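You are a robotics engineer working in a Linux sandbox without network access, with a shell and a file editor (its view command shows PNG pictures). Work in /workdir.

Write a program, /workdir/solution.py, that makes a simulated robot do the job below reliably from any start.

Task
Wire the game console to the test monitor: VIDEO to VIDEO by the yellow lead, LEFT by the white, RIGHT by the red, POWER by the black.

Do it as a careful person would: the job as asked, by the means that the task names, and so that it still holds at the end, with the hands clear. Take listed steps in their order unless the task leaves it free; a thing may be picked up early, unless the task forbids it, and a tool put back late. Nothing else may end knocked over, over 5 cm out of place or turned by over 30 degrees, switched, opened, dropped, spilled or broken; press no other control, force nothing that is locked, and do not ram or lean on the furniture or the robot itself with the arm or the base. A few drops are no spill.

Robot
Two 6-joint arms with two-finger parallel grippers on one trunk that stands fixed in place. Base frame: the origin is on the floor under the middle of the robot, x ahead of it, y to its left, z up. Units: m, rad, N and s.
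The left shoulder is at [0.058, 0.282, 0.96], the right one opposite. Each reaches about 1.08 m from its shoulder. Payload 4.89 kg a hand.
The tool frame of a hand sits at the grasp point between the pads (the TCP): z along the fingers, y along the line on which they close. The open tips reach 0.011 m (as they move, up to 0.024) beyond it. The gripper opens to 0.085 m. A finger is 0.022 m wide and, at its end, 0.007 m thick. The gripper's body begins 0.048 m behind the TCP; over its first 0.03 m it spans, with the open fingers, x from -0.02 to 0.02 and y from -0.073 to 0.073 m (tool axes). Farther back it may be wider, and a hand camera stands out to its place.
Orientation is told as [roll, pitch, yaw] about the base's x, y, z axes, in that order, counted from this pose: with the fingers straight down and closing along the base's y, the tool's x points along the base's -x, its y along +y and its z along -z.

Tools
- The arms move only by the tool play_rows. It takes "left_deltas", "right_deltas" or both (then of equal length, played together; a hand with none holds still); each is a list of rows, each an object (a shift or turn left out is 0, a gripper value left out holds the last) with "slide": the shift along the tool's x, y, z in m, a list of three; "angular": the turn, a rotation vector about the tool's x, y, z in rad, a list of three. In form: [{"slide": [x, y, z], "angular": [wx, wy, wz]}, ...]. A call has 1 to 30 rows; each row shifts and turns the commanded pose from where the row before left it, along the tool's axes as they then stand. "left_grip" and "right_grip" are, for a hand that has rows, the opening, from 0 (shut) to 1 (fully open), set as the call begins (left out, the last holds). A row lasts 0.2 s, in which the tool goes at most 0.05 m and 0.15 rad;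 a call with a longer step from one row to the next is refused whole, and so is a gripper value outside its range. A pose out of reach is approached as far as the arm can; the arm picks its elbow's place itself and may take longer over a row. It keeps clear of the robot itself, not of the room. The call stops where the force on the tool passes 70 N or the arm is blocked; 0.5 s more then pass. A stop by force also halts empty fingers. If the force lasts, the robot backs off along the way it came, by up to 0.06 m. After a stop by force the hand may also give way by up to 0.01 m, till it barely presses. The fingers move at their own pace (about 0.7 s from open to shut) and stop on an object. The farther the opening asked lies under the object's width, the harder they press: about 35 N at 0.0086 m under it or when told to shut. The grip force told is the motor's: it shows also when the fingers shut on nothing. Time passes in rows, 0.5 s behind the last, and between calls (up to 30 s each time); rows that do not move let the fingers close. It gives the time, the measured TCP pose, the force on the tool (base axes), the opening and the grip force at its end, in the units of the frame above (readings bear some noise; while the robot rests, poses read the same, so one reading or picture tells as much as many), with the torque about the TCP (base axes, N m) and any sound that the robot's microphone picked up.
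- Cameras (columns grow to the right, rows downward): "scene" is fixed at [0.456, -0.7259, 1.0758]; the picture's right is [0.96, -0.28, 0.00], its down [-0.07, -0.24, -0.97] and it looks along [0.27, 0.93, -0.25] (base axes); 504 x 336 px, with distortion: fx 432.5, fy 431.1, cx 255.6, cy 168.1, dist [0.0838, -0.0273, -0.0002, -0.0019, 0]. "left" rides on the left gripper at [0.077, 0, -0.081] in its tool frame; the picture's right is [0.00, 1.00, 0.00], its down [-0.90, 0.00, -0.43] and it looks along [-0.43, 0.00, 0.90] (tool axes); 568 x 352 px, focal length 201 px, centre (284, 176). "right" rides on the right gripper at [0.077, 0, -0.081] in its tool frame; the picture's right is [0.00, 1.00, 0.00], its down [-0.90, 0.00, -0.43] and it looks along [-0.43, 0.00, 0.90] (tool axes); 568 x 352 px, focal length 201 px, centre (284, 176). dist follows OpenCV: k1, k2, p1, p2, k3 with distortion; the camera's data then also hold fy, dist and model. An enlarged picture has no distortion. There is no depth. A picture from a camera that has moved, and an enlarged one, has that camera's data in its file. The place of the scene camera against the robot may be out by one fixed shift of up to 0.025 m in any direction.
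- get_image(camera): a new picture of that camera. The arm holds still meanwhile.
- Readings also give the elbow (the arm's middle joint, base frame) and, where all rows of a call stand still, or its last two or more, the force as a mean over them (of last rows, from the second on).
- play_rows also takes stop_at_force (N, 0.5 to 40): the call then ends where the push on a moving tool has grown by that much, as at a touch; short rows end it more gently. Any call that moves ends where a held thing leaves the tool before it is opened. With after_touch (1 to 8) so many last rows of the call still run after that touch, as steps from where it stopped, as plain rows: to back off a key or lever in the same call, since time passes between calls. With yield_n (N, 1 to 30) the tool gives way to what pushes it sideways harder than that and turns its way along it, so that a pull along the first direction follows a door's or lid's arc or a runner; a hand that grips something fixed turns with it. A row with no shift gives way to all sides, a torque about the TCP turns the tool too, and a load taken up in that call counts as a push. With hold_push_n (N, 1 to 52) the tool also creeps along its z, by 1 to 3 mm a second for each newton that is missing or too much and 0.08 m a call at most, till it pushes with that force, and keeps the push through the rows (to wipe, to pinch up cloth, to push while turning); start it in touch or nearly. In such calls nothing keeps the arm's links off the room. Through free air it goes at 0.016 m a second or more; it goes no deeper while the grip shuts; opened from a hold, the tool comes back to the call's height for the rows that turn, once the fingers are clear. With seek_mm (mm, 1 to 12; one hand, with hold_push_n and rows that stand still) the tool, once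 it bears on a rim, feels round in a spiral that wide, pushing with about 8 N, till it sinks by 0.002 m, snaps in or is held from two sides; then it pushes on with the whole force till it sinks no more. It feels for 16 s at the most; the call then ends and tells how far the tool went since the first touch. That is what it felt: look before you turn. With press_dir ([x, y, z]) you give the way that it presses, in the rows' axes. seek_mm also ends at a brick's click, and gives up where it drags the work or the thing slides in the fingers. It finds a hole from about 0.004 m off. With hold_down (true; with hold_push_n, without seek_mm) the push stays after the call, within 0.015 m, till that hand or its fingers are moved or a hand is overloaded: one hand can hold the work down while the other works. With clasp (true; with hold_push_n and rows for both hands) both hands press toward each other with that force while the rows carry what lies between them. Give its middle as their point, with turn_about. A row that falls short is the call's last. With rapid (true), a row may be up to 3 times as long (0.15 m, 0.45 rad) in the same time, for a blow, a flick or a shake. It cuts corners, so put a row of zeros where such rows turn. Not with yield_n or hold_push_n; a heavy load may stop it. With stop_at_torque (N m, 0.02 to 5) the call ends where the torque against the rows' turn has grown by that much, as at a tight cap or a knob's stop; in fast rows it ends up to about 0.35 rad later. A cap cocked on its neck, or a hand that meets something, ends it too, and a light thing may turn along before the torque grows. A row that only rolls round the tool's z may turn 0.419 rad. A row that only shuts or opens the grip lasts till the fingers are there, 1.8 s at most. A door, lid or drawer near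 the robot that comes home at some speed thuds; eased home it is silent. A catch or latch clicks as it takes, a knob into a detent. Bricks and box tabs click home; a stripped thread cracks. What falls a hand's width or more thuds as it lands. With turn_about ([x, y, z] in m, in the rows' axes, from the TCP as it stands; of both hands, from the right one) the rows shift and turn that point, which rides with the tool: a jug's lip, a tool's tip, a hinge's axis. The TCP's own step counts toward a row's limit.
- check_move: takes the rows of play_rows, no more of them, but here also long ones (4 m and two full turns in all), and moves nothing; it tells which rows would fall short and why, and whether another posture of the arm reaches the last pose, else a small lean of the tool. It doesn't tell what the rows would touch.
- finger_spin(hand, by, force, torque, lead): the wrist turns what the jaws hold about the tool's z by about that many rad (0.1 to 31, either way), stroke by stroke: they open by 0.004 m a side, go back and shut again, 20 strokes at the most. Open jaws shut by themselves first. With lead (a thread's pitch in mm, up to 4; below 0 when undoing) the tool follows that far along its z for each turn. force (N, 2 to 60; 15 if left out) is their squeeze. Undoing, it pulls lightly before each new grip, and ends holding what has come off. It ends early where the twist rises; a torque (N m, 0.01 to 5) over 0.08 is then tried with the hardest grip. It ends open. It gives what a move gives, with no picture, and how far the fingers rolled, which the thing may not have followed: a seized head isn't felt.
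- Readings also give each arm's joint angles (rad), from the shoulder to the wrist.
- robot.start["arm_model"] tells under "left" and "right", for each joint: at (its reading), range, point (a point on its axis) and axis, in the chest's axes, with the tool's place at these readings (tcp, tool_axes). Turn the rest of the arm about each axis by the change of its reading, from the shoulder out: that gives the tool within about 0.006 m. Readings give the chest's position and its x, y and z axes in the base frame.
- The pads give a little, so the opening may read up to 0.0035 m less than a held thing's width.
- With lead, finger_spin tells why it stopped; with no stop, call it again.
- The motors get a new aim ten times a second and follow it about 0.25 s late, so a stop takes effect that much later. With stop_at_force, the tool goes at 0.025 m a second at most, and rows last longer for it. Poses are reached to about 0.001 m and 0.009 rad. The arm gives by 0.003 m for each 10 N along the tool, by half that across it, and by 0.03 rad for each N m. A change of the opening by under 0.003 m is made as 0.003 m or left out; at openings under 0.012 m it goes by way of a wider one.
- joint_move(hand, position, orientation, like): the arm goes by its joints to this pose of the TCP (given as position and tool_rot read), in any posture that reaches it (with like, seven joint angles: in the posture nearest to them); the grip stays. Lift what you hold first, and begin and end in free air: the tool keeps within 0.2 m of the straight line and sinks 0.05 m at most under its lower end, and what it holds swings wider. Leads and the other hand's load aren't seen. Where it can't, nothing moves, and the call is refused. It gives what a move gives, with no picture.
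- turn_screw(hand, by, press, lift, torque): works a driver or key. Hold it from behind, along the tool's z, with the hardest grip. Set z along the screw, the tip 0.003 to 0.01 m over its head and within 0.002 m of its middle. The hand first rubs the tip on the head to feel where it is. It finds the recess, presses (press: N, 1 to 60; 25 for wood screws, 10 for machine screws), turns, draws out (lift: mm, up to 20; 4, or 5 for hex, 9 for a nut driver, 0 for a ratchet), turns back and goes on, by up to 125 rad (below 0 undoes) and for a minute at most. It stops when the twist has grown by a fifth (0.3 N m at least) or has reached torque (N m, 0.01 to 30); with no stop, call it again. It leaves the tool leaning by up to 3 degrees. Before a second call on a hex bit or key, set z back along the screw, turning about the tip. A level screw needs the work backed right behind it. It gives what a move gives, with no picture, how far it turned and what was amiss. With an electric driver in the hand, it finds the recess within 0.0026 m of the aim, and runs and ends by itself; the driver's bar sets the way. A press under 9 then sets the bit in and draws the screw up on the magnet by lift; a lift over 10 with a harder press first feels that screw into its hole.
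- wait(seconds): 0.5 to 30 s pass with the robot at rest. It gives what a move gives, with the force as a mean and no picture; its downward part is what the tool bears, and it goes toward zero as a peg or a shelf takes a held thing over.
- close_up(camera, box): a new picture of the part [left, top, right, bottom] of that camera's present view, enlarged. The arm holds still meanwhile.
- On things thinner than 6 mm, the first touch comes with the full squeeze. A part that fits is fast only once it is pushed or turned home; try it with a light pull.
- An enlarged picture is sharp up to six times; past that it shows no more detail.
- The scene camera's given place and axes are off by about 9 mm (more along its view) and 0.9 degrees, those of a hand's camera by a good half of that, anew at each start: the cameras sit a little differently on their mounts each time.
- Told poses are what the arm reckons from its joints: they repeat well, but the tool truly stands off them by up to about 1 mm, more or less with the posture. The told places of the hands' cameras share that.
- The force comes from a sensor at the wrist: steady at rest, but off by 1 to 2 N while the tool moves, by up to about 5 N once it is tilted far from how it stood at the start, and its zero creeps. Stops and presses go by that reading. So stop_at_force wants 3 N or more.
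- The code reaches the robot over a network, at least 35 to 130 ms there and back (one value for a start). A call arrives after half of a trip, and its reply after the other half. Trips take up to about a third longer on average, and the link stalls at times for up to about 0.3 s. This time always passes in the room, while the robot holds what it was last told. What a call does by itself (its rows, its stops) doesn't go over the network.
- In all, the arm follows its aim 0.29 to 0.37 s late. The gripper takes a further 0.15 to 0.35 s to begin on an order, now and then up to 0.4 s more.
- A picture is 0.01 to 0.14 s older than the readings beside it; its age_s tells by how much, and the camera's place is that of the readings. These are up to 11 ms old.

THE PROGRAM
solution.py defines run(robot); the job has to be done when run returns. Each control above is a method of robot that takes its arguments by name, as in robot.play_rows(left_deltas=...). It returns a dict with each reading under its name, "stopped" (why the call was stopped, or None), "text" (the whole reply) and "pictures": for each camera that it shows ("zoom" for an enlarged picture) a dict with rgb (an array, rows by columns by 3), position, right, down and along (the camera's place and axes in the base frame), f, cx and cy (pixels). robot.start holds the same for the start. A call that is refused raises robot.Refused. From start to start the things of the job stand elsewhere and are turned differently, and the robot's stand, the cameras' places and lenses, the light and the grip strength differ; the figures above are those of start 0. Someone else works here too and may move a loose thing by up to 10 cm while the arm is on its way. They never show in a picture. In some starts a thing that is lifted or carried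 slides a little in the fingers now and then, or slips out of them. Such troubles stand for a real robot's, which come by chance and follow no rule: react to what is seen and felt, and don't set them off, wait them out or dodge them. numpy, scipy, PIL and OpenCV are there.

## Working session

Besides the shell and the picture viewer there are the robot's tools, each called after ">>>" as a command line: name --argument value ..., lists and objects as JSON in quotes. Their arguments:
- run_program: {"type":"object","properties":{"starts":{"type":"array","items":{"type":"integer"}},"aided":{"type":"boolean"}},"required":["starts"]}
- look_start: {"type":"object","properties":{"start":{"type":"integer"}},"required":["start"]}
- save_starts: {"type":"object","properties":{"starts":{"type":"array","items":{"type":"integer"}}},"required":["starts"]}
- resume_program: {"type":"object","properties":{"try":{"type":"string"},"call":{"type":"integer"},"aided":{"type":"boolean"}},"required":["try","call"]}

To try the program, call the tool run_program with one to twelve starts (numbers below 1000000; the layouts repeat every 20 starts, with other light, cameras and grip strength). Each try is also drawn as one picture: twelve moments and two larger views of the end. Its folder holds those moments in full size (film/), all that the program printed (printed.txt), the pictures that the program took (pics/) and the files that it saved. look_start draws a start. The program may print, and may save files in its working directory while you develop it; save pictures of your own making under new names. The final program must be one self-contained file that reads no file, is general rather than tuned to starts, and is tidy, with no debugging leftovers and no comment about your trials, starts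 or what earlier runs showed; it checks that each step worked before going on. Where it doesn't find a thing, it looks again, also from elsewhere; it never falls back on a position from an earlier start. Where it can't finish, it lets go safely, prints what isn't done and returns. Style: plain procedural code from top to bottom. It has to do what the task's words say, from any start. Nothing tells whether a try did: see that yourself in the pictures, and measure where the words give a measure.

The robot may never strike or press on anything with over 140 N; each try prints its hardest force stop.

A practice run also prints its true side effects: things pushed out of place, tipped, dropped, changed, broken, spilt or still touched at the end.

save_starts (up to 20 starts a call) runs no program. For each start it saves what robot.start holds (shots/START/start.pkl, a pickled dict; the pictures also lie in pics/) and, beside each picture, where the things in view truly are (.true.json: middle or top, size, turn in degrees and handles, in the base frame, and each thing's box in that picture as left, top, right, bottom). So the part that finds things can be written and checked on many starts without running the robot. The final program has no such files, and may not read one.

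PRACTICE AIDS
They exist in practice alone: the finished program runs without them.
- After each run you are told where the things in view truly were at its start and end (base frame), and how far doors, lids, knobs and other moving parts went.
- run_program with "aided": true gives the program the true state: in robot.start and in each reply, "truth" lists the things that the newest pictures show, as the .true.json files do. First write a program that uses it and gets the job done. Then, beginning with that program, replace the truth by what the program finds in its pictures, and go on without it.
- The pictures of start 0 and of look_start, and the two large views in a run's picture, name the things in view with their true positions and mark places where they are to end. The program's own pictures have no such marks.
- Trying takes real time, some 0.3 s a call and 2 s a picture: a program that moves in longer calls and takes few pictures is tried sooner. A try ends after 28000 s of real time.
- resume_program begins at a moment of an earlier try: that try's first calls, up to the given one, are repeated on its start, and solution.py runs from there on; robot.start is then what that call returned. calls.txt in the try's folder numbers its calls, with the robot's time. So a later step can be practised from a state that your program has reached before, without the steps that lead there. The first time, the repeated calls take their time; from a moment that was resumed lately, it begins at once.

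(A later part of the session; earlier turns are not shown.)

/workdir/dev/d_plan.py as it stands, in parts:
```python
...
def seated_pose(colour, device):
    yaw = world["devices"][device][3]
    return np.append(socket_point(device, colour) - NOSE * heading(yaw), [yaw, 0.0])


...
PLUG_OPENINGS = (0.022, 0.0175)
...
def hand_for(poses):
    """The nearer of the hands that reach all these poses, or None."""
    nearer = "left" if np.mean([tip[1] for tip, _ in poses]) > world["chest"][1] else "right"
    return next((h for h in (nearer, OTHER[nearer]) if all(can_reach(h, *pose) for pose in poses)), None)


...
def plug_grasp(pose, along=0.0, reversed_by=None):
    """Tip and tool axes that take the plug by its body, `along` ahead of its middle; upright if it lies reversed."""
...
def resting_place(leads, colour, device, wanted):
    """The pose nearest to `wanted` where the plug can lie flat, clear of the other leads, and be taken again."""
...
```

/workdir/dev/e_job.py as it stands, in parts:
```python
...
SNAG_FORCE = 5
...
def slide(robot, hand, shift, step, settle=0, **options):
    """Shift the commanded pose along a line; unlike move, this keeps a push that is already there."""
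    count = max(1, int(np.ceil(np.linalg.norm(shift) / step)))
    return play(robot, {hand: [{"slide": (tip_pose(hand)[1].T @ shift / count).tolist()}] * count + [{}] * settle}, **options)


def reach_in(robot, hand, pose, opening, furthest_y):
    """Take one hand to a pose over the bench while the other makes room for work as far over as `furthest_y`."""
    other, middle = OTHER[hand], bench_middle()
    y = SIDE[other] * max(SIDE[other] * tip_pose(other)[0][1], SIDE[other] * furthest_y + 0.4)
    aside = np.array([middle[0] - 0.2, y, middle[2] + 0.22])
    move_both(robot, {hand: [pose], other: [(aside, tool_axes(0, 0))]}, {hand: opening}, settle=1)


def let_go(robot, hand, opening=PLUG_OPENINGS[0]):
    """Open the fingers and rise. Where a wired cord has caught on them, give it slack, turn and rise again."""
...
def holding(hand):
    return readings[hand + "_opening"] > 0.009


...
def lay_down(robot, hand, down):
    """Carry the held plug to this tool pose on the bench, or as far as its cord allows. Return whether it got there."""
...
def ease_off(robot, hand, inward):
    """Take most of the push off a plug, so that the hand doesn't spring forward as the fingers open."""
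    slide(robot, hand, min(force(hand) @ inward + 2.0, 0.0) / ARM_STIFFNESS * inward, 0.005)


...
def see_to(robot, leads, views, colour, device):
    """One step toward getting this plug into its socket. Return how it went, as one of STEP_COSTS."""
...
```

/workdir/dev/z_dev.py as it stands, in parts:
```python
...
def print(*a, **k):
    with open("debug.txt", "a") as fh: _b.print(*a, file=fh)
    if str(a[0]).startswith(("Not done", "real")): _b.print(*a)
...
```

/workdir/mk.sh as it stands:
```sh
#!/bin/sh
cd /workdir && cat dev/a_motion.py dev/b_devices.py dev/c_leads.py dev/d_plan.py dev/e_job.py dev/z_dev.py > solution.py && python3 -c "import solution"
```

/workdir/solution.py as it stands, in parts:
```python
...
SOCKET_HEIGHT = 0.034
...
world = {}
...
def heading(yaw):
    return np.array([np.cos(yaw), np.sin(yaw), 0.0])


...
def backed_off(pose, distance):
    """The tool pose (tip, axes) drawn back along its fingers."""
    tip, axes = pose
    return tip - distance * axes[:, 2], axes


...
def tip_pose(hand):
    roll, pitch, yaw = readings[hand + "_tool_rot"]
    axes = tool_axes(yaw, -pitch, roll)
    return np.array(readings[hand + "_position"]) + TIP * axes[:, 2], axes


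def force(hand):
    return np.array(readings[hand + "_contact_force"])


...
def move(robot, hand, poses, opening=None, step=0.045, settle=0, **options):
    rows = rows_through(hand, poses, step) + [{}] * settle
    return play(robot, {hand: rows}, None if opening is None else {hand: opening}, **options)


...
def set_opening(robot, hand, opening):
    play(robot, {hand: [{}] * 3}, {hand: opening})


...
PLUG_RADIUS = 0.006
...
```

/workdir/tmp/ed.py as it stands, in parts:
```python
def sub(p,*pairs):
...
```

```bash
cd /workdir && cat dev/d_plan.py
```

```text
# ---------------------------------------------------------------- the survey

def seated_pose(colour, device):
    yaw = world["devices"][device][3]
    return np.append(socket_point(device, colour) - NOSE * heading(yaw), [yaw, 0.0])


def plug_tail(pose):
    return pose[:3] + TAIL * plug_axis(pose)


def survey_views(robot, variant):
    """Pictures of the bench from four places; `variant` picks other places."""
    middle, views = bench_middle(), []
    aside = (0.0, 0.04, -0.04)[variant % 3]
    for back, out, height, zoom in ((0.22, 0.15, 0.2, 1.5), (0.14, 0.27, 0.21, 1.6)):
        move_both(robot, {h: [(middle + [-back, SIDE[h] * out + aside, height], tool_axes(0, 0))] for h in HANDS},
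                  {h: FULL_OPENING for h in HANDS}, settle=1)
        views += [look_at(robot, hand, middle + [-0.2, y, 0.0], zoom) for hand in HANDS for y in (-0.22, 0.22)]
    return views


def seat_doubt(views, colour, device):
    """How much better the pictures show the plug some way out of its socket than home; 1 if its ring shows free."""
    pose = seated_pose(colour, device)
    if sum(measure_ring(view, socket_point(device, colour), pose[3]) is not None for view in views) > 1:
        return 1.0
    gaps = np.arange(-0.001, 0.0161, 0.001)
    scores = plug_scores(views, colour, pose - np.outer(gaps, np.append(heading(pose[3]), [0, 0])), 0.0012)
    return scores[gaps > 0.0065].max() - scores[gaps < 0.0045].max()


def survey(robot, variant):
    """The leads that show in new pictures, by their colours, and those pictures."""
    views = survey_views(robot, variant)
    for device in SOCKETS:
        follow_device(device, views)
    views = [add_colour_maps(view) for view in views]
    doubts = {socket: seat_doubt(views, *socket) for socket in world["home"] if world["pressed"].count(socket) < 2}
    print("      doubt", round(max(doubts.values(), default=0), 2), world["sounds"])
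    doubted = max(doubts, key=doubts.get, default=None)
    world.update(sounds="", doubted=doubted if doubted and (doubts[doubted] > 0.1 or "pop" in world["sounds"]) else None)
    chart = build_chart(views)
    leads = {}
    for colour in COLOURS:
        seated = {device: seated_pose(colour, device) for device in SOCKETS if (colour, device) in world["home"]}
        leads[colour] = find_lead(views, chart, colour, seated)
        for device in SOCKETS if leads[colour] else []:
            pose = leads[colour][device]
            if abs(pose[3]) > 5.5 or "turned" in world["steps"][colour, device]:
                pose[3] = wrap(pose[3])
    return {colour: lead for colour, lead in leads.items() if lead}, views


# ---------------------------------------------------------------- room for the fingers

FAR_END = {"monitor": "console", "console": "monitor"}
PLUG_OPENINGS = (0.022, 0.0175)
CORD_OPENING = 0.014
WIDEST_YAW = 2.1


def cord_from(lead, device):
    return lead["cord"] if device == "monitor" else lead["cord"][::-1]


def outline_from(lead, device):
    """Points along the whole lead, from the nose of one plug to that of the other."""
    noses = [lead[d][:3] + NOSE * plug_axis(lead[d]) for d in (device, FAR_END[device])]
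    return np.vstack([noses[0], cord_from(lead, device), noses[1]])


def crosses_itself(line):
    """Whether the first half of the line crosses its second half, as seen from above."""
    def left_of(start, end, point):
        return ((end - start).conj() * (point - start)).imag > 0

    first, second = np.array_split(line[:, 0] + 1j * line[:, 1], 2)
    a, b, c, d = first[:-1, None], first[1:, None], second[:-1], second[1:]
    return bool(np.any((left_of(a, b, c) != left_of(a, b, d)) & (left_of(c, d, a) != left_of(c, d, b))))


def plug_beads(pose):
    """The plug as a row of balls: x, y, z, radius."""
    along = np.arange(-0.02, 0.029, 0.004)
    radii = np.interp(along, [-0.022, -0.012, 0.012, 0.016], [0.003, PLUG_RADIUS, PLUG_RADIUS, 0.002])
    return np.column_stack([pose[:3] + along[:, None] * plug_axis(pose), radii])


def cord_beads(cord):
    return np.column_stack([cord, np.full(len(cord), CORD_RADIUS)])


def obstacles(leads, colour, device, skip):
    """All leads as balls, but for one plug and the first `skip` points of its cord."""
    beads = [plug_beads(leads[colour][FAR_END[device]]), cord_beads(cord_from(leads[colour], device)[skip:])]
    for lead in (lead for other, lead in leads.items() if other != colour):
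        beads += [plug_beads(lead["monitor"]), plug_beads(lead["console"]), cord_beads(lead["cord"])]
    return np.vstack(beads)


def finger_room(tip, axes, opening, beads):
    """The least gap between these balls and the way of the fingers along their own axis to `tip`."""
    x, y, z = ((beads[:, :3] - tip) @ axes).T
    gaps = np.column_stack([np.abs(x) - 0.011, np.abs(y) - opening / 2 - 0.0075 + 0.13 * np.minimum(z, 0), z - 0.004])
    return (np.linalg.norm(np.maximum(gaps, 0), axis=1) + np.minimum(gaps.max(1), 0) - beads[:, 3]).min()


WRIST_BOX = box_corners((-0.05, 0.05), (-0.055, 0.055), (-0.2, -0.3))
GRIPPER_POINTS = np.vstack([filled(box) for box in gripper_boxes(PLUG_OPENINGS[0]) + [WRIST_BOX]])


def clear_of_devices(tip, axes):
    """Whether the gripper at this pose touches neither a device nor a plug that sits in one."""
    points = tip + GRIPPER_POINTS @ axes.T
    for device, place in world["devices"].items():
        depth, width, height = DEVICE_SIZE[device]
        x, y, z = Rotation.from_euler("z", -place[3]).apply(points - place[:3]).T
        inside = (x > -0.004) & (x < depth) & (np.abs(y) < width / 2 + 0.004) & (z < height - SOCKET_HEIGHT + 0.004)
        for colour in (c for c, d in world["home"] if d == device):
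            inside |= (x > -0.036) & (x < 0) & (np.abs(y - SOCKETS[device][colour]) < 0.009) & (z < 0.009)
        if inside.any():
            return False
    return True


def hand_for(poses):
    """The nearer of the hands that reach all these poses, or None."""
    nearer = "left" if np.mean([tip[1] for tip, _ in poses]) > world["chest"][1] else "right"
    return next((h for h in (nearer, OTHER[nearer]) if all(can_reach(h, *pose) for pose in poses)), None)


def half_turns(pose):
    """By how many half turns the plug lies against the hand that takes it: 0 unless it faces away from the devices."""
    return round(pose[3] / np.pi) if abs(pose[3]) > WIDEST_YAW else 0


def plug_grasp(pose, along=0.0, reversed_by=None):
    """Tip and tool axes that take the plug by its body, `along` ahead of its middle; upright if it lies reversed."""
    reversed_by = half_turns(pose) if reversed_by is None else reversed_by
    lean = 0.0 if reversed_by else np.clip(LEAN + pose[4] + 0.4 * min(abs(pose[4]), 0.15), 0.0, 0.65)
    tip = pose[:3] + along * plug_axis(pose) - (0.005 if reversed_by else 0.0007) * UP
    tip[2] = max(tip[2], world["table"] + 0.0006 + 0.011 * np.sin(lean))
    return tip, tool_axes(pose[3] - np.pi * reversed_by, lean)


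def best_plug_grasp(pose, beads):
    """(room, along, opening) of the grasp of the plug's body that keeps clearest of these balls."""
    options = [(finger_room(*plug_grasp(pose, along), opening, beads), along, opening)
               for opening in PLUG_OPENINGS for along in (0.0, -0.003, 0.002, -0.006)]
    return max(options, key=lambda option: min(option[0], 0.003))


def fenced_in(leads, colour, device, point, margin=0.0):
    """Whether the point lies inside the bow of a wired lead that doesn't also span the plug's socket."""
    goal = socket_point(device, colour)[1]
    for other, lead in leads.items():
        wired = all((other, d) in world["home"] for d in SOCKETS)
        if wired and not lead["monitor"][1] < goal < lead["console"][1]:
            bow = np.vstack([socket_point("monitor", other), lead["cord"], socket_point("console", other)])
            if cv2.pointPolygonTest(bow[:, :2].astype(np.float32), (float(point[0]), float(point[1])), True) > -margin:
                return True
    return False


def likely_cord(near, far):
    """About where a cord comes to lie between a seated plug and one at the pose `far`."""
    t = np.linspace(0, 1, 60)[:, None]
    for handle in np.arange(0.03, 0.26, 0.01):
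        a, d = plug_tail(near), plug_tail(far)
        b, c = a - handle * heading(near[3]), d - handle * heading(far[3])
        curve = (1 - t) ** 3 * a + 3 * t * (1 - t) ** 2 * b + 3 * t ** 2 * (1 - t) * c + t ** 3 * d
        if np.linalg.norm(np.diff(curve, axis=0), axis=1).sum() > CORD_LENGTH:
            break
    curve[:, 2] = world["table"] + 0.015
    return curve


# ---------------------------------------------------------------- choosing the next step

STEP_COSTS = {"pulled": 0.1, "not pulled": 0.7, "turned": 0.0, "moved": 0.0, "missed": 0.7}


def loose_ends(leads):
    return [(colour, device) for colour in leads for device in SOCKETS if (colour, device) not in world["home"]]


def keeps_ends_uncrossed(leads, colour, device):
    """A plug that passed the other plug of its lead would wind a loop into the cord."""
    lead_by = socket_point(device, colour)[1] - leads[colour][FAR_END[device]][1]
    return lead_by > 0.03 if device == "console" else lead_by < -0.03


def drags_other_plug(leads, colour, device):
    far = leads[colour][FAR_END[device]]
    span = np.linalg.norm(plug_tail(seated_pose(colour, device)) - plug_tail(far))
    return (colour, FAR_END[device]) not in world["home"] and span > 0.29


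def plugs_covered(leads, colour, device):
    """How many other loose plugs the cord would cover with this plug in its socket."""
    beads = cord_beads(likely_cord(seated_pose(colour, device), leads[colour][FAR_END[device]]))
    rooms = [best_plug_grasp(leads[c][d], beads)[0] for c, d in loose_ends(leads) if c != colour]
    return sum(np.clip(1 - room / 0.015, 0, 1) for room in rooms)


def is_free(leads, colour, device):
    """Whether the plug can be taken by its body as it lies. Lifting a crossed end might coil the cord."""
    pose = leads[colour][device]
    room, along, _ = best_plug_grasp(pose, obstacles(leads, colour, device, 8))
    grasp = plug_grasp(pose, along)
    return bool(room > 0 and abs(pose[4]) < 0.5 and pose[0] > bench_middle()[0] - BENCH_DEPTH - 0.01
                and not crosses_itself(outline_from(leads[colour], device))
                and clear_of_devices(*grasp) and clear_of_devices(*backed_off(grasp, 0.06)) and hand_for([grasp]))


def next_end(leads):
    """The loose plug to see to next: of the leads in the middle first, then of the outer ones."""
    def cost(end):
        colour, device = end
        return (10 * (colour in ("white", "yellow")) + 20 * (not keeps_ends_uncrossed(leads, *end))
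                + 5 * (drags_other_plug(leads, *end) and keeps_ends_uncrossed(leads, colour, FAR_END[device]))
                + 1.5 * (not is_free(leads, *end)) + plugs_covered(leads, *end)
                + 3 * abs(half_turns(leads[colour][FAR_END[device]]))
                + 0.3 * (colour == "yellow") + sum(STEP_COSTS[step] for step in world["steps"][end]))

    return min(loose_ends(leads), key=cost, default=None)


def resting_place(leads, colour, device, wanted):
    """The pose nearest to `wanted` where the plug can lie flat, clear of the other leads, and be taken again."""
    beads = obstacles(leads, colour, device, len(leads[colour]["cord"]))
    middle, far = bench_middle(), plug_tail(leads[colour][FAR_END[device]])
    places = []
    for x in middle[0] - np.arange(0.08, 0.231, 0.015):
        for y in wanted[1] + np.arange(-0.09, 0.091, 0.015):
            pose = np.array([x, y, world["table"] + PLUG_RADIUS, wanted[3], 0.0])
            under = np.linalg.norm(plug_beads(pose)[:, None, :2] - beads[:, :2], axis=2).min() - 0.008
            room = min(under, finger_room(*plug_grasp(pose), PLUG_OPENINGS[0], beads))
            places.append((np.linalg.norm(pose[:2] - wanted[:2]) - 8 * min(room, 0.015)
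                           + 5 * max(np.linalg.norm(plug_tail(pose) - far) - 0.27, 0)
                           + fenced_in(leads, colour, device, pose[:3], 0.02), pose))
    return min(places, key=lambda place: place[0])[1]


def cord_grasps(leads, colour, device):
    """The best few places to take the plug's cord from above: (cost, number of the cord's point, tip, axes)."""
    cord, grasps = cord_from(leads[colour], device), []
    for k in range(3, len(cord) - 15):
        forward = cord[k - 2] - cord[k + 2]
        yaw = np.arctan2(forward[1], forward[0])
        axes = tool_axes(yaw if abs(yaw) < 1.7 else wrap(yaw + np.pi), 0.0)
        tip = np.append(cord[k, :2], max(world["table"] + 0.0005, cord[k, 2] - 0.007))
        room = finger_room(tip, axes, CORD_OPENING, obstacles(leads, colour, device, k + 8))
        if room > -0.003 and clear_of_devices(tip, axes) and tip[0] > bench_middle()[0] - 0.275:
            change = random.uniform(0, 0.02 * len(world["steps"][colour, device]))
            grasps.append((0.002 * k + 0.02 * max(k - 38, 0) + 25 * max(0.005 - room, 0) + change, k, tip, axes))
    chosen = []
    for grasp in sorted(grasps, key=lambda grasp: grasp[0]):
        if len(chosen) < 8 and all(abs(grasp[1] - other[1]) > 3 for other in chosen):
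            chosen.append(grasp)
    return chosen


def pull_ends(tip, axes, beads):
    """(end, way, cost) of straight pulls from this grasp; the cost grows with their length and with what they brush."""
    for way in np.arange(-np.pi, np.pi, np.pi / 8):
        cost = 0.0
        for step in range(1, 14):
            end = tip + 0.01 * step * heading(way)
            cost += 0.01 + 7 * max(0.002 - finger_room(end, axes, 0.004, beads), 0)
            if step > 2 and step % 2 and 0.075 < bench_middle()[0] - end[0] < BENCH_DEPTH - 0.005:
                yield end, way, cost


def pulled_pose(pose, tip, end, turn, stiffness):
    """Where a plug comes to lie when its cord is led from `tip` to `end`: carried along if near, else trailing."""
    plug, start, stop = (complex(*point[:2]) for point in (pose, tip, end))
    trailing = plug
    for point in np.linspace(start, stop, 8)[1:]:
        trailing = point + (trailing - point) * abs((plug - start) / (trailing - point))
    swing = stiffness * turn + (1 - stiffness) * np.angle((trailing - stop) / (plug - start))
    place = stop + (plug - start) * np.exp(1j * swing)
    return np.array([place.real, place.imag, world["table"] + PLUG_RADIUS, pose[3] + swing, 0.0])


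def plan_pull(leads, colour, device):
    """(cost, hand, grasp, end): where to take the cord and where to pull it, so that its plug comes to lie free."""
    lead, panel = leads[colour], bench_middle()[0]
    pose, far = lead[device], plug_tail(lead[FAR_END[device]])
    anchored = (colour, FAR_END[device]) in world["home"]
    around = obstacles(leads, colour, device, len(lead["cord"]))
    line, plans = outline_from(lead, device), []
    for grasp_cost, k, tip, axes in cord_grasps(leads, colour, device):
        stiffness, rest = np.interp(k, [9, 15], [1.0, 0.0]), (len(lead["cord"]) - k) * CORD_STEP
        for end, way, pull_cost in pull_ends(tip, axes, around):
            if anchored and np.linalg.norm(end - far) > max(0.8 * rest, np.linalg.norm(tip - far)):
                continue
            slant = (1 + np.cos(way - pose[3])) * (0.02 + 0.004 * k)
            overhang = max(panel - lead["cord"][:, 0].min() + tip[0] - end[0] - 0.3, 0) * (not anchored)
            for turn in np.unique(np.clip([0.0, -0.5, 0.5, -pose[3]], -1.2 * stiffness, 1.2 * stiffness)):
                moved = pulled_pose(pose, tip, end, turn, stiffness)
                if 0.06 < panel - moved[0] < 0.23:
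                    room = finger_room(*plug_grasp(moved), PLUG_OPENINGS[0], around)
                    head = line[:k + 2] + np.linspace((moved - pose)[:3], end - tip, k + 2)
                    idle = (room < 0.002) * max(0.3 - 3 * (pose[0] - moved[0]), 0)
                    total = (grasp_cost + pull_cost + slant + 1.5 * overhang - 10 * min(room, 0.016) + idle
                             + 0.4 * crosses_itself(np.vstack([head, line[k + 14:]]))
                             + 0.04 * abs(turn) + 0.1 * max(abs(moved[3]) - 0.9, 0)
                             + 0.06 * fenced_in(leads, colour, device, moved[:3], 0.015))
                    plans.append((total, (tip, axes), (end, Rotation.from_euler("z", turn).as_matrix() @ axes), (k, room)))
    for total, grasp, end, info in sorted(plans, key=lambda plan: plan[0])[:60]:
        hand = hand_for([grasp, end]) if clear_of_devices(*end) else None
        if hand:
            world["info"] = info
            return total, hand, grasp, end
    return None
```

```bash
cd /workdir && cat dev/e_job.py
```

```text
# ---------------------------------------------------------------- handling

SNAG_FORCE = 5
ARM_STIFFNESS = 3000


def slide(robot, hand, shift, step, settle=0, **options):
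    """Shift the commanded pose along a line; unlike move, this keeps a push that is already there."""
    count = max(1, int(np.ceil(np.linalg.norm(shift) / step)))
    return play(robot, {hand: [{"slide": (tip_pose(hand)[1].T @ shift / count).tolist()}] * count + [{}] * settle}, **options)


def reach_in(robot, hand, pose, opening, furthest_y):
    """Take one hand to a pose over the bench while the other makes room for work as far over as `furthest_y`."""
    other, middle = OTHER[hand], bench_middle()
    y = SIDE[other] * max(SIDE[other] * tip_pose(other)[0][1], SIDE[other] * furthest_y + 0.4)
    aside = np.array([middle[0] - 0.2, y, middle[2] + 0.22])
    move_both(robot, {hand: [pose], other: [(aside, tool_axes(0, 0))]}, {hand: opening}, settle=1)


def let_go(robot, hand, opening=PLUG_OPENINGS[0]):
    """Open the fingers and rise. Where a wired cord has caught on them, give it slack, turn and rise again."""
    set_opening(robot, hand, opening)
    clear = backed_off(tip_pose(hand), 0.05)
    for yaw in (0.0, 0.9, -0.9, 1.6, -1.6):
        above = raised(clear, 0.21)
        above[0][0] = min(above[0][0], bench_middle()[0] - 0.11)
        if not (move(robot, hand, [clear], step=0.03, stop_at_force=SNAG_FORCE)
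                or move(robot, hand, [above], 0.05, step=0.03, stop_at_force=SNAG_FORCE)):
            return
        print("   caught", tip_pose(hand)[0], force(hand))
        slack = tip_pose(hand)[0] + 0.08 * unit(force(hand))
        slack[0] = min(slack[0], bench_middle()[0] - 0.11)
        clear = raised((slack, tool_axes(yaw, 0.0)), 0.04)
        move(robot, hand, [clear], step=0.02, stop_at_force=SNAG_FORCE)
        clear = backed_off(tip_pose(hand), 0.02)
    world["caught"] = True


def seat_console(robot):
    """Ease the light console back against the rail behind it, so that it stands firm under a plug's push."""
    place = world["devices"]["console"]
    inward, axes = heading(place[3]), tool_axes(place[3])
    front = (place[:3] - 0.018 * inward, axes)
    hand = hand_for([front, (place[:3] + 0.02 * inward, axes)]) or "left"
    reach_in(robot, hand, backed_off(front, 0.06), 0.076, place[1])
    move(robot, hand, [front], step=0.03)
    slide(robot, hand, 0.09 * inward, 0.003, stop_at_force=24)
    touch = tip_pose(hand)[0]
    move(robot, hand, [(touch - 0.015 * inward, axes), (touch + [-0.08, 0.0, 0.04], axes)], settle=1)
    follow_device("console", [look_at(robot, hand, touch + 0.008 * inward, 2.0)])
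    world["rail"] = world["devices"]["console"][0]
    print("seated", place, world["devices"]["console"], touch)


def take_plug(robot, hand, leads, views, colour, device, goal_y):
    """Look closely at the plug and grip it. Return how it sits in the fingers, or None."""
    pose, beads = leads[colour][device], obstacles(leads, colour, device, 8)
    (_, along, opening), reversed_by = best_plug_grasp(pose, beads), half_turns(pose)
    furthest = min(pose[1], goal_y) if hand == "left" else max(pose[1], goal_y)
    reach_in(robot, hand, backed_off(plug_grasp(pose, along), 0.06), opening, furthest)
    close = add_colour_maps(look_at(robot, hand, pose[:3], 3.5), 0.002)
    pose, _ = fit_plug([close] * 3 + views, colour, pose, 0.001, 0.05)
    seen = plug_scores([close], colour, pose[None], 0.0012)[0]
    print("   close look", pose, round(seen, 2))
    if seen < 0.3:
        return None
    if pose[2] < world["table"] + PLUG_RADIUS + 0.0025 and abs(pose[4]) < 0.12:
        pose[2], pose[4] = world["table"] + PLUG_RADIUS, 0.0
    grasp = plug_grasp(pose, along, reversed_by)
    move(robot, hand, [backed_off(grasp, 0.018)], step=0.025)
    move(robot, hand, [grasp], step=0.005, stop_at_force=6)
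    if np.linalg.norm(tip_pose(hand)[0] - grasp[0]) < 0.003:
        set_opening(robot, hand, 0.0)
        if abs(readings[hand + "_opening"] - 0.0119) < 0.0009:
            tip, axes = tip_pose(hand)
            centre, axis = np.array([pose[:3] - tip, plug_axis(pose)]) @ axes @ plug_frame(LEAN).T
            return np.array([centre[0], 0.0, centre[2], np.arctan2(axis[2], axis[0])])
    let_go(robot, hand, opening)
    return None


def holding(hand):
    return readings[hand + "_opening"] > 0.009


def carrying_pose(held, pose):
    """The tool pose that puts the held plug's pin where it would be at this level pose."""
    axes = tool_axes(pose[3], np.clip(LEAN - held[3], 0.38, 0.7))
    pin = held[:3] @ plug_frame(LEAN) + 0.026 * plug_frame(LEAN - held[3])[0]
    return pose[:3] + 0.026 * heading(pose[3]) - axes @ pin, axes


def lift(hand, height):
    """Poses that draw the held plug back, out of a socket or from under a cord on its pin, and then up."""
    tip, axes = tip_pose(hand)
    in_socket = tip[0] > bench_middle()[0] - 0.035 and tip[2] > world["table"] + 0.025
    clear = (tip - [0.025, 0.0, 0.0], axes) if in_socket else backed_off((tip, axes), 0.025)
    above = raised(clear, max(height, clear[0][2] - world["table"]))
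    above[0][0] = min(above[0][0], bench_middle()[0] - 0.075)
    return [clear, above]


def draw_along(robot, hand, poses, step):
    """Move with a lead in the fingers; where it snags, stop and give it slack. Return whether the way was free."""
    start = tip_pose(hand)[0]
    if not move(robot, hand, poses, step=step, stop_at_force=SNAG_FORCE):
        return True
    tip, axes = tip_pose(hand)
    print("   snag", tip, force(hand))
    back = (start - tip) * [1, 1, 0]
    move(robot, hand, [(tip + min(np.linalg.norm(back), 0.03) * unit(back), axes)], step=step, stop_at_force=SNAG_FORCE)
    return False


def lay_down(robot, hand, down):
    """Carry the held plug to this tool pose on the bench, or as far as its cord allows. Return whether it got there."""
    clear, above = lift(hand, 0.055)
    over = raised(down, 0.05)
    halfway = ((above[0] + over[0]) / 2, tool_axes((tool_yaw(above[1]) + tool_yaw(over[1])) / 2, tool_lean(over[1])))
    arrived = draw_along(robot, hand, [clear, above, halfway, over], 0.025)
    if holding(hand):
        place = down if arrived else tip_pose(hand)
        move(robot, hand, [raised(place, down[0][2] - world["table"] + 0.001)], step=0.005, stop_at_force=SNAG_FORCE)
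    return arrived


def pull_free(robot, leads, colour, device):
    """Draw a plug that can't be taken as it lies, or the lead's other such plug, to a free place by its cord."""
    ends = [end for end in loose_ends(leads) if end[0] == colour and (end[1] == device or not is_free(leads, *end))]
    plans = [plan for plan in (plan_pull(leads, *end) for end in ends) if plan]
    if not plans:
        return False
    _, hand, grasp, end = min(plans, key=lambda plan: plan[0])
    print("   pull", hand, grasp[0], end[0], round(tool_yaw(grasp[1]), 2), round(tool_yaw(end[1]), 2))
    ys = (grasp[0][1], end[0][1])
    reach_in(robot, hand, backed_off(grasp, 0.06), CORD_OPENING, min(ys) if hand == "left" else max(ys))
    close = add_colour_maps(look_at(robot, hand, grasp[0], 3.5), 0.002)
    across = grasp[0] + 0.002 * UP + np.outer(np.linspace(-0.006, 0.006, 25), grasp[1][:, 1])
    print("   cord seen", sample(close, close[colour], across[None]).max().round(1))
    if sample(close, close[colour], across[None]).max() < 0.2:
        return False
    move(robot, hand, [backed_off(grasp, 0.012)], step=0.025)
    move(robot, hand, [grasp], step=0.003, stop_at_force=5)
    set_opening(robot, hand, 0.0)
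    if 0.001 < readings[hand + "_opening"] < 0.0055:
        draw_along(robot, hand, [backed_off(grasp, 0.004), backed_off(end, 0.004)], 0.008)
        move(robot, hand, [raised(tip_pose(hand), 0.003)], step=0.004, stop_at_force=3)
    let_go(robot, hand, CORD_OPENING)
    return True


def ease_off(robot, hand, inward):
    """Take most of the push off a plug, so that the hand doesn't spring forward as the fingers open."""
    slide(robot, hand, min(force(hand) @ inward + 2.0, 0.0) / ARM_STIFFNESS * inward, 0.005)


def push_home(robot, hand, home, inward, pin):
    """Push the held plug on in short steps, giving way to what presses it sideways. Return whether it snapped in."""
    earlier, unloaded = len(world["sounds"]), force(hand)
    slide(robot, hand, (pin - 0.002) * inward, 0.0015, settle=1, stop_at_force=7)
    line = ""
    for _ in range(22):
        load, short = force(hand) - unloaded, (home - tip_pose(hand)[0]) @ inward
        push = -load @ inward
        line += " %.1f:%.0f,%.0f,%.0f" % (short * 1e3, push, load[1], load[2])
        on_rim, sliding = short > pin - 0.003 and push > 7, short < -0.002 and push > 18
        if "snap" in world["sounds"][earlier:] or on_rim or sliding or push > 26 or not holding(hand):
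            break
        aside = load + push * inward
        give = np.clip((np.linalg.norm(aside) - 1) / ARM_STIFFNESS, 0, 0.0006) * unit(aside)
        slide(robot, hand, 0.0015 * inward + give, 0.002, settle=1)
    if "snap" in world["sounds"][earlier:]:
        slide(robot, hand, 0.004 * inward, 0.001, stop_at_force=7)
    print("   push", line, world["sounds"][earlier:], "then %.1f" % ((home - tip_pose(hand)[0]) @ inward * 1e3))
    return "snap" in world["sounds"][earlier:] and "pop" not in world["sounds"][earlier:]


def plug_in(robot, hand, held, colour, device):
    """Carry the held plug to its socket and push it home. Return whether that worked; the hand still holds it."""
    seat = seated_pose(colour, device)
    tip, axes = carrying_pose(held, seat)
    trailing = heading(seat[3] + (np.pi / 2 if device == "monitor" else -np.pi / 2))
    lookout = raised((tip - 0.055 * heading(seat[3]) + 0.04 * trailing, axes), 0.078)
    if not draw_along(robot, hand, lift(hand, 0.06) + [lookout], 0.025) or not holding(hand):
        return False
    before = socket_point(device, colour)
    print("   rings", follow_device(device, [look_at(robot, hand, socket_point(device, colour), 3.0)]), socket_point(device, colour) - before)
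    seat, pin = seated_pose(colour, device), PIN[colour][0]
    inward, across = heading(seat[3]), heading(seat[3] + np.pi / 2)
    for aside, above in ((0, 0), (0, 0), (0, 1), (0, -1), (1, 0), (-1, 0)):
        for _ in range(3):
            was = held.copy()
            held = fit_held(look_at(robot, hand, tip_pose(hand)[0], 5.0), held)
            print("   held", was * [1e3, 1e3, 1e3, 57.3], held * [1e3, 1e3, 1e3, 57.3])
            home, axes = carrying_pose(held, seat)
            home += 0.0015 * (aside * across + above * UP)
            front = home - (pin + 0.005) * inward
            error = front - tip_pose(hand)[0]
            if not holding(hand) or abs(LEAN - held[3] - 0.54) > 0.22:
                return False
            if np.linalg.norm(error - (error @ inward) * inward) < 0.0005:
                break
            move(robot, hand, [(front - 0.004 * inward, axes), (front, axes)], step=0.02, settle=1)
        if push_home(robot, hand, home, inward, pin):
            ease_off(robot, hand, inward)
            return True
        short = (home - tip_pose(hand)[0]) @ inward
        slide(robot, hand, front - tip_pose(hand)[0] + min(force(hand) @ inward, 0.0) / ARM_STIFFNESS * inward, 0.005)
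        if short < 0.002:
            return False
        if abs(short - pin) < 0.005:
            held[[0, 2]] += (short - pin + 0.0007) * np.array([1.0, -0.5])
    return False


def press_again(robot, colour, device):
    """Feel for a plug that may have come loose in its socket, and press it home. Return whether it was there."""
    seat = seated_pose(colour, device)
    grasp, inward = plug_grasp(seat, -0.008), heading(seat[3])
    hand = hand_for([grasp]) or ("left" if device == "console" else "right")
    reach_in(robot, hand, backed_off(grasp, 0.06), PLUG_OPENINGS[0], seat[1])
    move(robot, hand, [grasp], step=0.01, stop_at_force=SNAG_FORCE)
    set_opening(robot, hand, 0.0)
    there = holding(hand)
    if there:
        slide(robot, hand, 0.018 * inward, 0.0015, stop_at_force=22)
        print("   pressed again", (tip_pose(hand)[0] - grasp[0]) @ inward, force(hand), world["sounds"])
        ease_off(robot, hand, inward)
    let_go(robot, hand)
    return there


def see_to(robot, leads, views, colour, device):
    """One step toward getting this plug into its socket. Return how it went, as one of STEP_COSTS."""
    pose, steps = leads[colour][device], world["steps"][colour, device]
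    pulls_spent = len(steps) >= 4 and all("pulled" in step for step in steps[-4:])
    if not (is_free(leads, colour, device) or pulls_spent) or steps[-2:] == ["missed", "missed"]:
        return "pulled" if pull_free(robot, leads, colour, device) else "not pulled"
    seat, onward, reversed_by = seated_pose(colour, device), 1.0 if device == "console" else -1.0, half_turns(pose)
    halfway = socket_point(FAR_END[device], colour) + [-0.2, 0.16 * onward, 0.0]
    yaw = np.clip(0.9 * onward, np.pi * reversed_by - 2.0, np.pi * reversed_by + 2.0)
    rest = resting_place(leads, colour, device, np.append(halfway, yaw))
    hand = None if reversed_by else hand_for([plug_grasp(pose), plug_grasp(seat)])
    relay = hand is None or drags_other_plug(leads, colour, device) and onward * (rest[1] - pose[1]) > 0.04
    if relay:
        hand = hand_for([plug_grasp(pose), plug_grasp(rest, 0.0, reversed_by)])
    print("  ", "relay" if relay else "direct", hand, pose, rest)
    held = take_plug(robot, hand, leads, views, colour, device, (rest if relay else seat)[1]) if hand else None
    if held is None:
        return "missed"
    moved = lay_down(robot, hand, plug_grasp(rest, 0.0, reversed_by)) if relay else plug_in(robot, hand, held, colour, device)
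    if moved and not relay:
        world["home"].add((colour, device))
    elif not relay and holding(hand):
        lay_down(robot, hand, plug_grasp(resting_place(leads, colour, device, seat - [0.19, 0, 0, 0, 0])))
    let_go(robot, hand)
    return "missed" if not moved else "turned" if reversed_by else "moved"


def run(robot):
    begin(robot)
    world.update(home=set(), pressed=[], caught=False, steps={(colour, device): [] for colour in COLOURS for device in SOCKETS})
    if not (find_devices(robot) and calibrate(robot)):
        print("Not done: the sockets of the console and the monitor weren't found; no lead is wired.")
        return
    seat_console(robot)
    variant = 0
    for _ in range(40):
        if world["caught"]:
            print("Not done: a cord is caught on the fingers, so the arms stay where they are.")
            break
        leads, views = survey(robot, variant)
        end = next_end(leads)
        print("survey", len(world["home"]), " ".join(c[0] + d[0].upper() + "?"[is_free(leads, c, d):] for c, d in loose_ends(leads)), "lost:", [c for c in COLOURS if c not in leads], "->", end)
        world["leads"] = leads
        if world["doubted"]:
            world["pressed"].append(world["doubted"])
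            if not press_again(robot, *world["doubted"]):
                world["home"].remove(world["doubted"])
        elif len(world["home"]) == 8:
            break
        elif world["devices"]["console"][0] < world["rail"] - 0.005:
            seat_console(robot)
        elif end is None:
            variant += 1
        else:
            world["steps"][end].append(see_to(robot, leads, views, *end))
            variant += world["steps"][end][-1] in ("missed", "not pulled")
    for colour in COLOURS:
        for device in SOCKETS:
            if (colour, device) not in world["home"]:
                print(f"Not done: the {colour} lead isn't plugged into the {device}.")
```

```bash
cd /workdir && cat tmp/ed.py && cat tmp/mkres.py && grep -h "pressed again" runs/014_*/debug.txt; grep -h doubt runs/014_*/debug.txt | awk '{print $2}' | sort -n | uniq -c | tail -20; ls runs/017* ; tail -60 solution.py
```

```text
def sub(p,*pairs):
    s=open(p).read()
    for a,b in pairs:
        if isinstance(a,tuple):
            i=s.index(a[0]); j=s.index(a[1],i) if a[1] else len(s); s=s[:i]+b+s[j:]
        else:
            assert s.count(a)==1,(p,a,s.count(a)); s=s.replace(a,b)
    open(p,'w').write(s)
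# python3 tmp/mkres.py RUN survey_no [rounds]: build solution.py to resume just before that survey
import sys,base64,pickle,subprocess,re; sys.path.insert(0,'tmp')
from sv import *
run,k=sys.argv[1],int(sys.argv[2]); V=load(run); S=surveys(V); w=V[S[k][0]][2]
w={a:b for a,b in w.items() if a not in('leads',)}; w['sounds']=''
lines=open(run+'/calls.log').read().splitlines()
n=[l for l in lines if f' v={S[k][0]} ' in l and 'survey_views' in l and 'play_rows' in l][0]
print('call',int(n.split()[0])-1)
subprocess.run('./mk.sh')
s=open('solution.py').read()
if len(sys.argv)>3: s=re.sub(r'for _ in range\((30|40)\):\n        if world',f'for _ in range({sys.argv[3]}):\n        if world',s)
s+=f'''
import base64 as _b
_saved=_pickle.loads(_b.b64decode({base64.b64encode(pickle.dumps(w))!r}))
def begin(robot):
    world["sounds"]=""; note(robot.start)
def find_devices(robot):
    world.update(_saved); return True
def calibrate(robot): return True
_seat=seat_console; _n=[0]
def seat_console(robot):
    _n[0]+=1
    if _n[0]>1: _seat(robot)
'''
open('solution.py','w').write(s)
   pressed again 0.005639011557415995 [-0.8  0.8  0. ] 
   pressed again 0.009205978609058777 [0.  0.3 0.8] 
   pressed again 4.252909146409203e-05 [-1.6  0.3  0.4] 
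   pressed again 0.00666601376151341 [-0.2  0.2  0.4] 
   pressed again 0.005482427474524031 [ 0.9  0.3 -1. ] 
   pressed again 0.00756984919687665 [ 1.2  1.1 -0.1] 
   pressed again 0.0003236408999212073 [-1.3 -0.4  1.5] 
   pressed again 0.0012482108106018819 [-3.3  0.2  2.1] 
   pressed again 0.002759119038768351 [ 2.4 -0.3  0.7] 
   pressed again 0.000755885224069426 [ 0.7  1.7 -1.1] 
   pressed again 0.008754935521373585 [ 1.7  3.6 -1.1] 
      4 -0.15
      8 -0.14
      8 -0.13
     10 -0.12
      6 -0.11
     15 -0.1
     10 -0.09
      9 -0.08
      6 -0.07
      3 -0.06
      4 -0.05
      4 -0.04
      7 -0.03
      2 -0.02
      2 -0.01
     16 0
      4 0.0
      2 0.02
      2 0.03
     11 1.0
calls.txt
film
film.png
printed.txt
solution.py
        if world["doubted"]:
            world["pressed"].append(world["doubted"])
            if not press_again(robot, *world["doubted"]):
                world["home"].remove(world["doubted"])
        elif len(world["home"]) == 8:
            break
        elif world["devices"]["console"][0] < world["rail"] - 0.005:
            seat_console(robot)
        elif end is None:
            variant += 1
        else:
            world["steps"][end].append(see_to(robot, leads, views, *end))
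            variant += world["steps"][end][-1] in ("missed", "not pulled")
    for colour in COLOURS:
        for device in SOCKETS:
            if (colour, device) not in world["home"]:
                print(f"Not done: the {colour} lead isn't plugged into the {device}.")
def run(robot):
    world["sounds"] = ""
    note(robot.start)
    hand = "right"
    X = np.array([1.0, 0, 0])
    def go(shift, n=1, settle=1):
        play(robot, {hand: [{"slide": (tip_pose(hand)[1].T @ shift / n).tolist()}] * n + [{}] * settle})
    def pull_log(n):
        f0, p0, line = force(hand), tip_pose(hand)[0], ""
        for k in range(n):
            go(-0.001 * X)
            line += " %.1f:%.0f" % ((p0[0] - tip_pose(hand)[0][0]) * 1e3, force(hand)[0] + 0.6) + "P" * ("pop" in world["sounds"])
            world["sounds"] = ""
        print("pull", line)
    home = tip_pose(hand)[0] + 0.02 * X
    go(0.016 * X, 10)
    print(force(hand))
    pull_log(12)
    go(-0.004 * X)
    print("first", push_home(robot, hand, home, X, 0.015))
    ease_off(robot, hand, X)
    axes = tool_axes(0, LEAN)
    home = np.array([0.7855, tip_pose(hand)[0][1], tip_pose(hand)[0][2]])
    for n, (dy, dz) in enumerate(((1.5, 0), (-1.5, 0), (0, -1.5), (0, 2.5), (1.5, -1.5), (-1.5, 1.5), (2.3, 0), (0, -2.3))):
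        set_opening(robot, hand, 0.018)
        move(robot, hand, [(home, axes)], step=0.004, settle=2)
        move(robot, hand, [(home, axes)], step=0.004, settle=2)
        set_opening(robot, hand, 0.0)
        a = tip_pose(hand)[0]
        if n == 0:
            pull_log(10)
        go(-(0.01 if n == 0 else 0.02) * X, 14)
        go(a + np.array([-20, dy, dz]) / 1e3 - tip_pose(hand)[0])
        b = tip_pose(hand)[0]
        world["sounds"] = ""
        ok = push_home(robot, hand, home, X, 0.015)
        print(dy, dz, ((b - a) * 1e3).round(1), ok)
        if not ok:
            slide(robot, hand, a - 0.02 * X - tip_pose(hand)[0] + force(hand)[0] / 3000 * X, 0.005)
            if not push_home(robot, hand, home, X, 0.015):
                return
        ease_off(robot, hand, X)
        world["sounds"] = ""
```

```bash
cd /workdir && python3 - <<'E'
import sys; sys.path.insert(0,'tmp')
from ed import sub
sub('dev/e_job.py',
(('def press_again(','def see_to('),'''def lay_aside(robot, hand, leads, colour, device):
    """Lay the held plug down in front of its socket, where it can be taken afresh."""
    pose = seated_pose(colour, device) - [0.19, 0.0, SOCKET_HEIGHT - PLUG_RADIUS, 0.0, 0.0]
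    lay_down(robot, hand, plug_grasp(resting_place(leads, colour, device, pose) if colour in leads else pose))


def is_fast(robot, leads, colour, device):
    """Try a plug that may have come loose in its socket with a light pull. If it comes out, it is laid aside."""
    seat = seated_pose(colour, device)
    grasp, inward = plug_grasp(seat, -0.008), heading(seat[3])
    hand = hand_for([grasp]) or ("left" if device == "console" else "right")
    reach_in(robot, hand, backed_off(grasp, 0.06), PLUG_OPENINGS[0], seat[1])
    move(robot, hand, [grasp], step=0.01, stop_at_force=SNAG_FORCE)
    set_opening(robot, hand, 0.0)
    unloaded, fast = force(hand), False
    for _ in range(6):
        if holding(hand) and not fast:
            slide(robot, hand, -0.0006 * inward, 0.002, settle=2)
            fast = (force(hand) - unloaded) @ inward > 4.5
            print("   pull test", (tip_pose(hand)[0] - grasp[0]) @ inward, force(hand) - unloaded, world["sounds"])
    if fast:
        slide(robot, hand, 0.005 * inward, 0.001, stop_at_force=14)
        print("   pressed again", (tip_pose(hand)[0] - grasp[0]) @ inward, force(hand), world["sounds"])
        ease_off(robot, hand, inward)
    elif holding(hand):
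        lay_aside(robot, hand, leads, colour, device)
    let_go(robot, hand)
    return fast


'''),
('''        lay_down(robot, hand, plug_grasp(resting_place(leads, colour, device, seat - [0.19, 0, 0, 0, 0])))
''','''        lay_aside(robot, hand, leads, colour, device)
'''),
('if not press_again(robot, *world["doubted"]):','if not is_fast(robot, leads, *world["doubted"]):'),
('world["pressed"].append','world["tested"].append'),
('pressed=[]','tested=[]'))
sub('dev/d_plan.py',('world["pressed"].count','world["tested"].count'))
sub('dev/z_dev.py',('world["pressed"]','world["tested"]'))
E
./mk.sh; grep -n "pressed" solution.py
```

```text
1369:        print("   pressed again", (tip_pose(hand)[0] - grasp[0]) @ inward, force(hand), world["sounds"])
```

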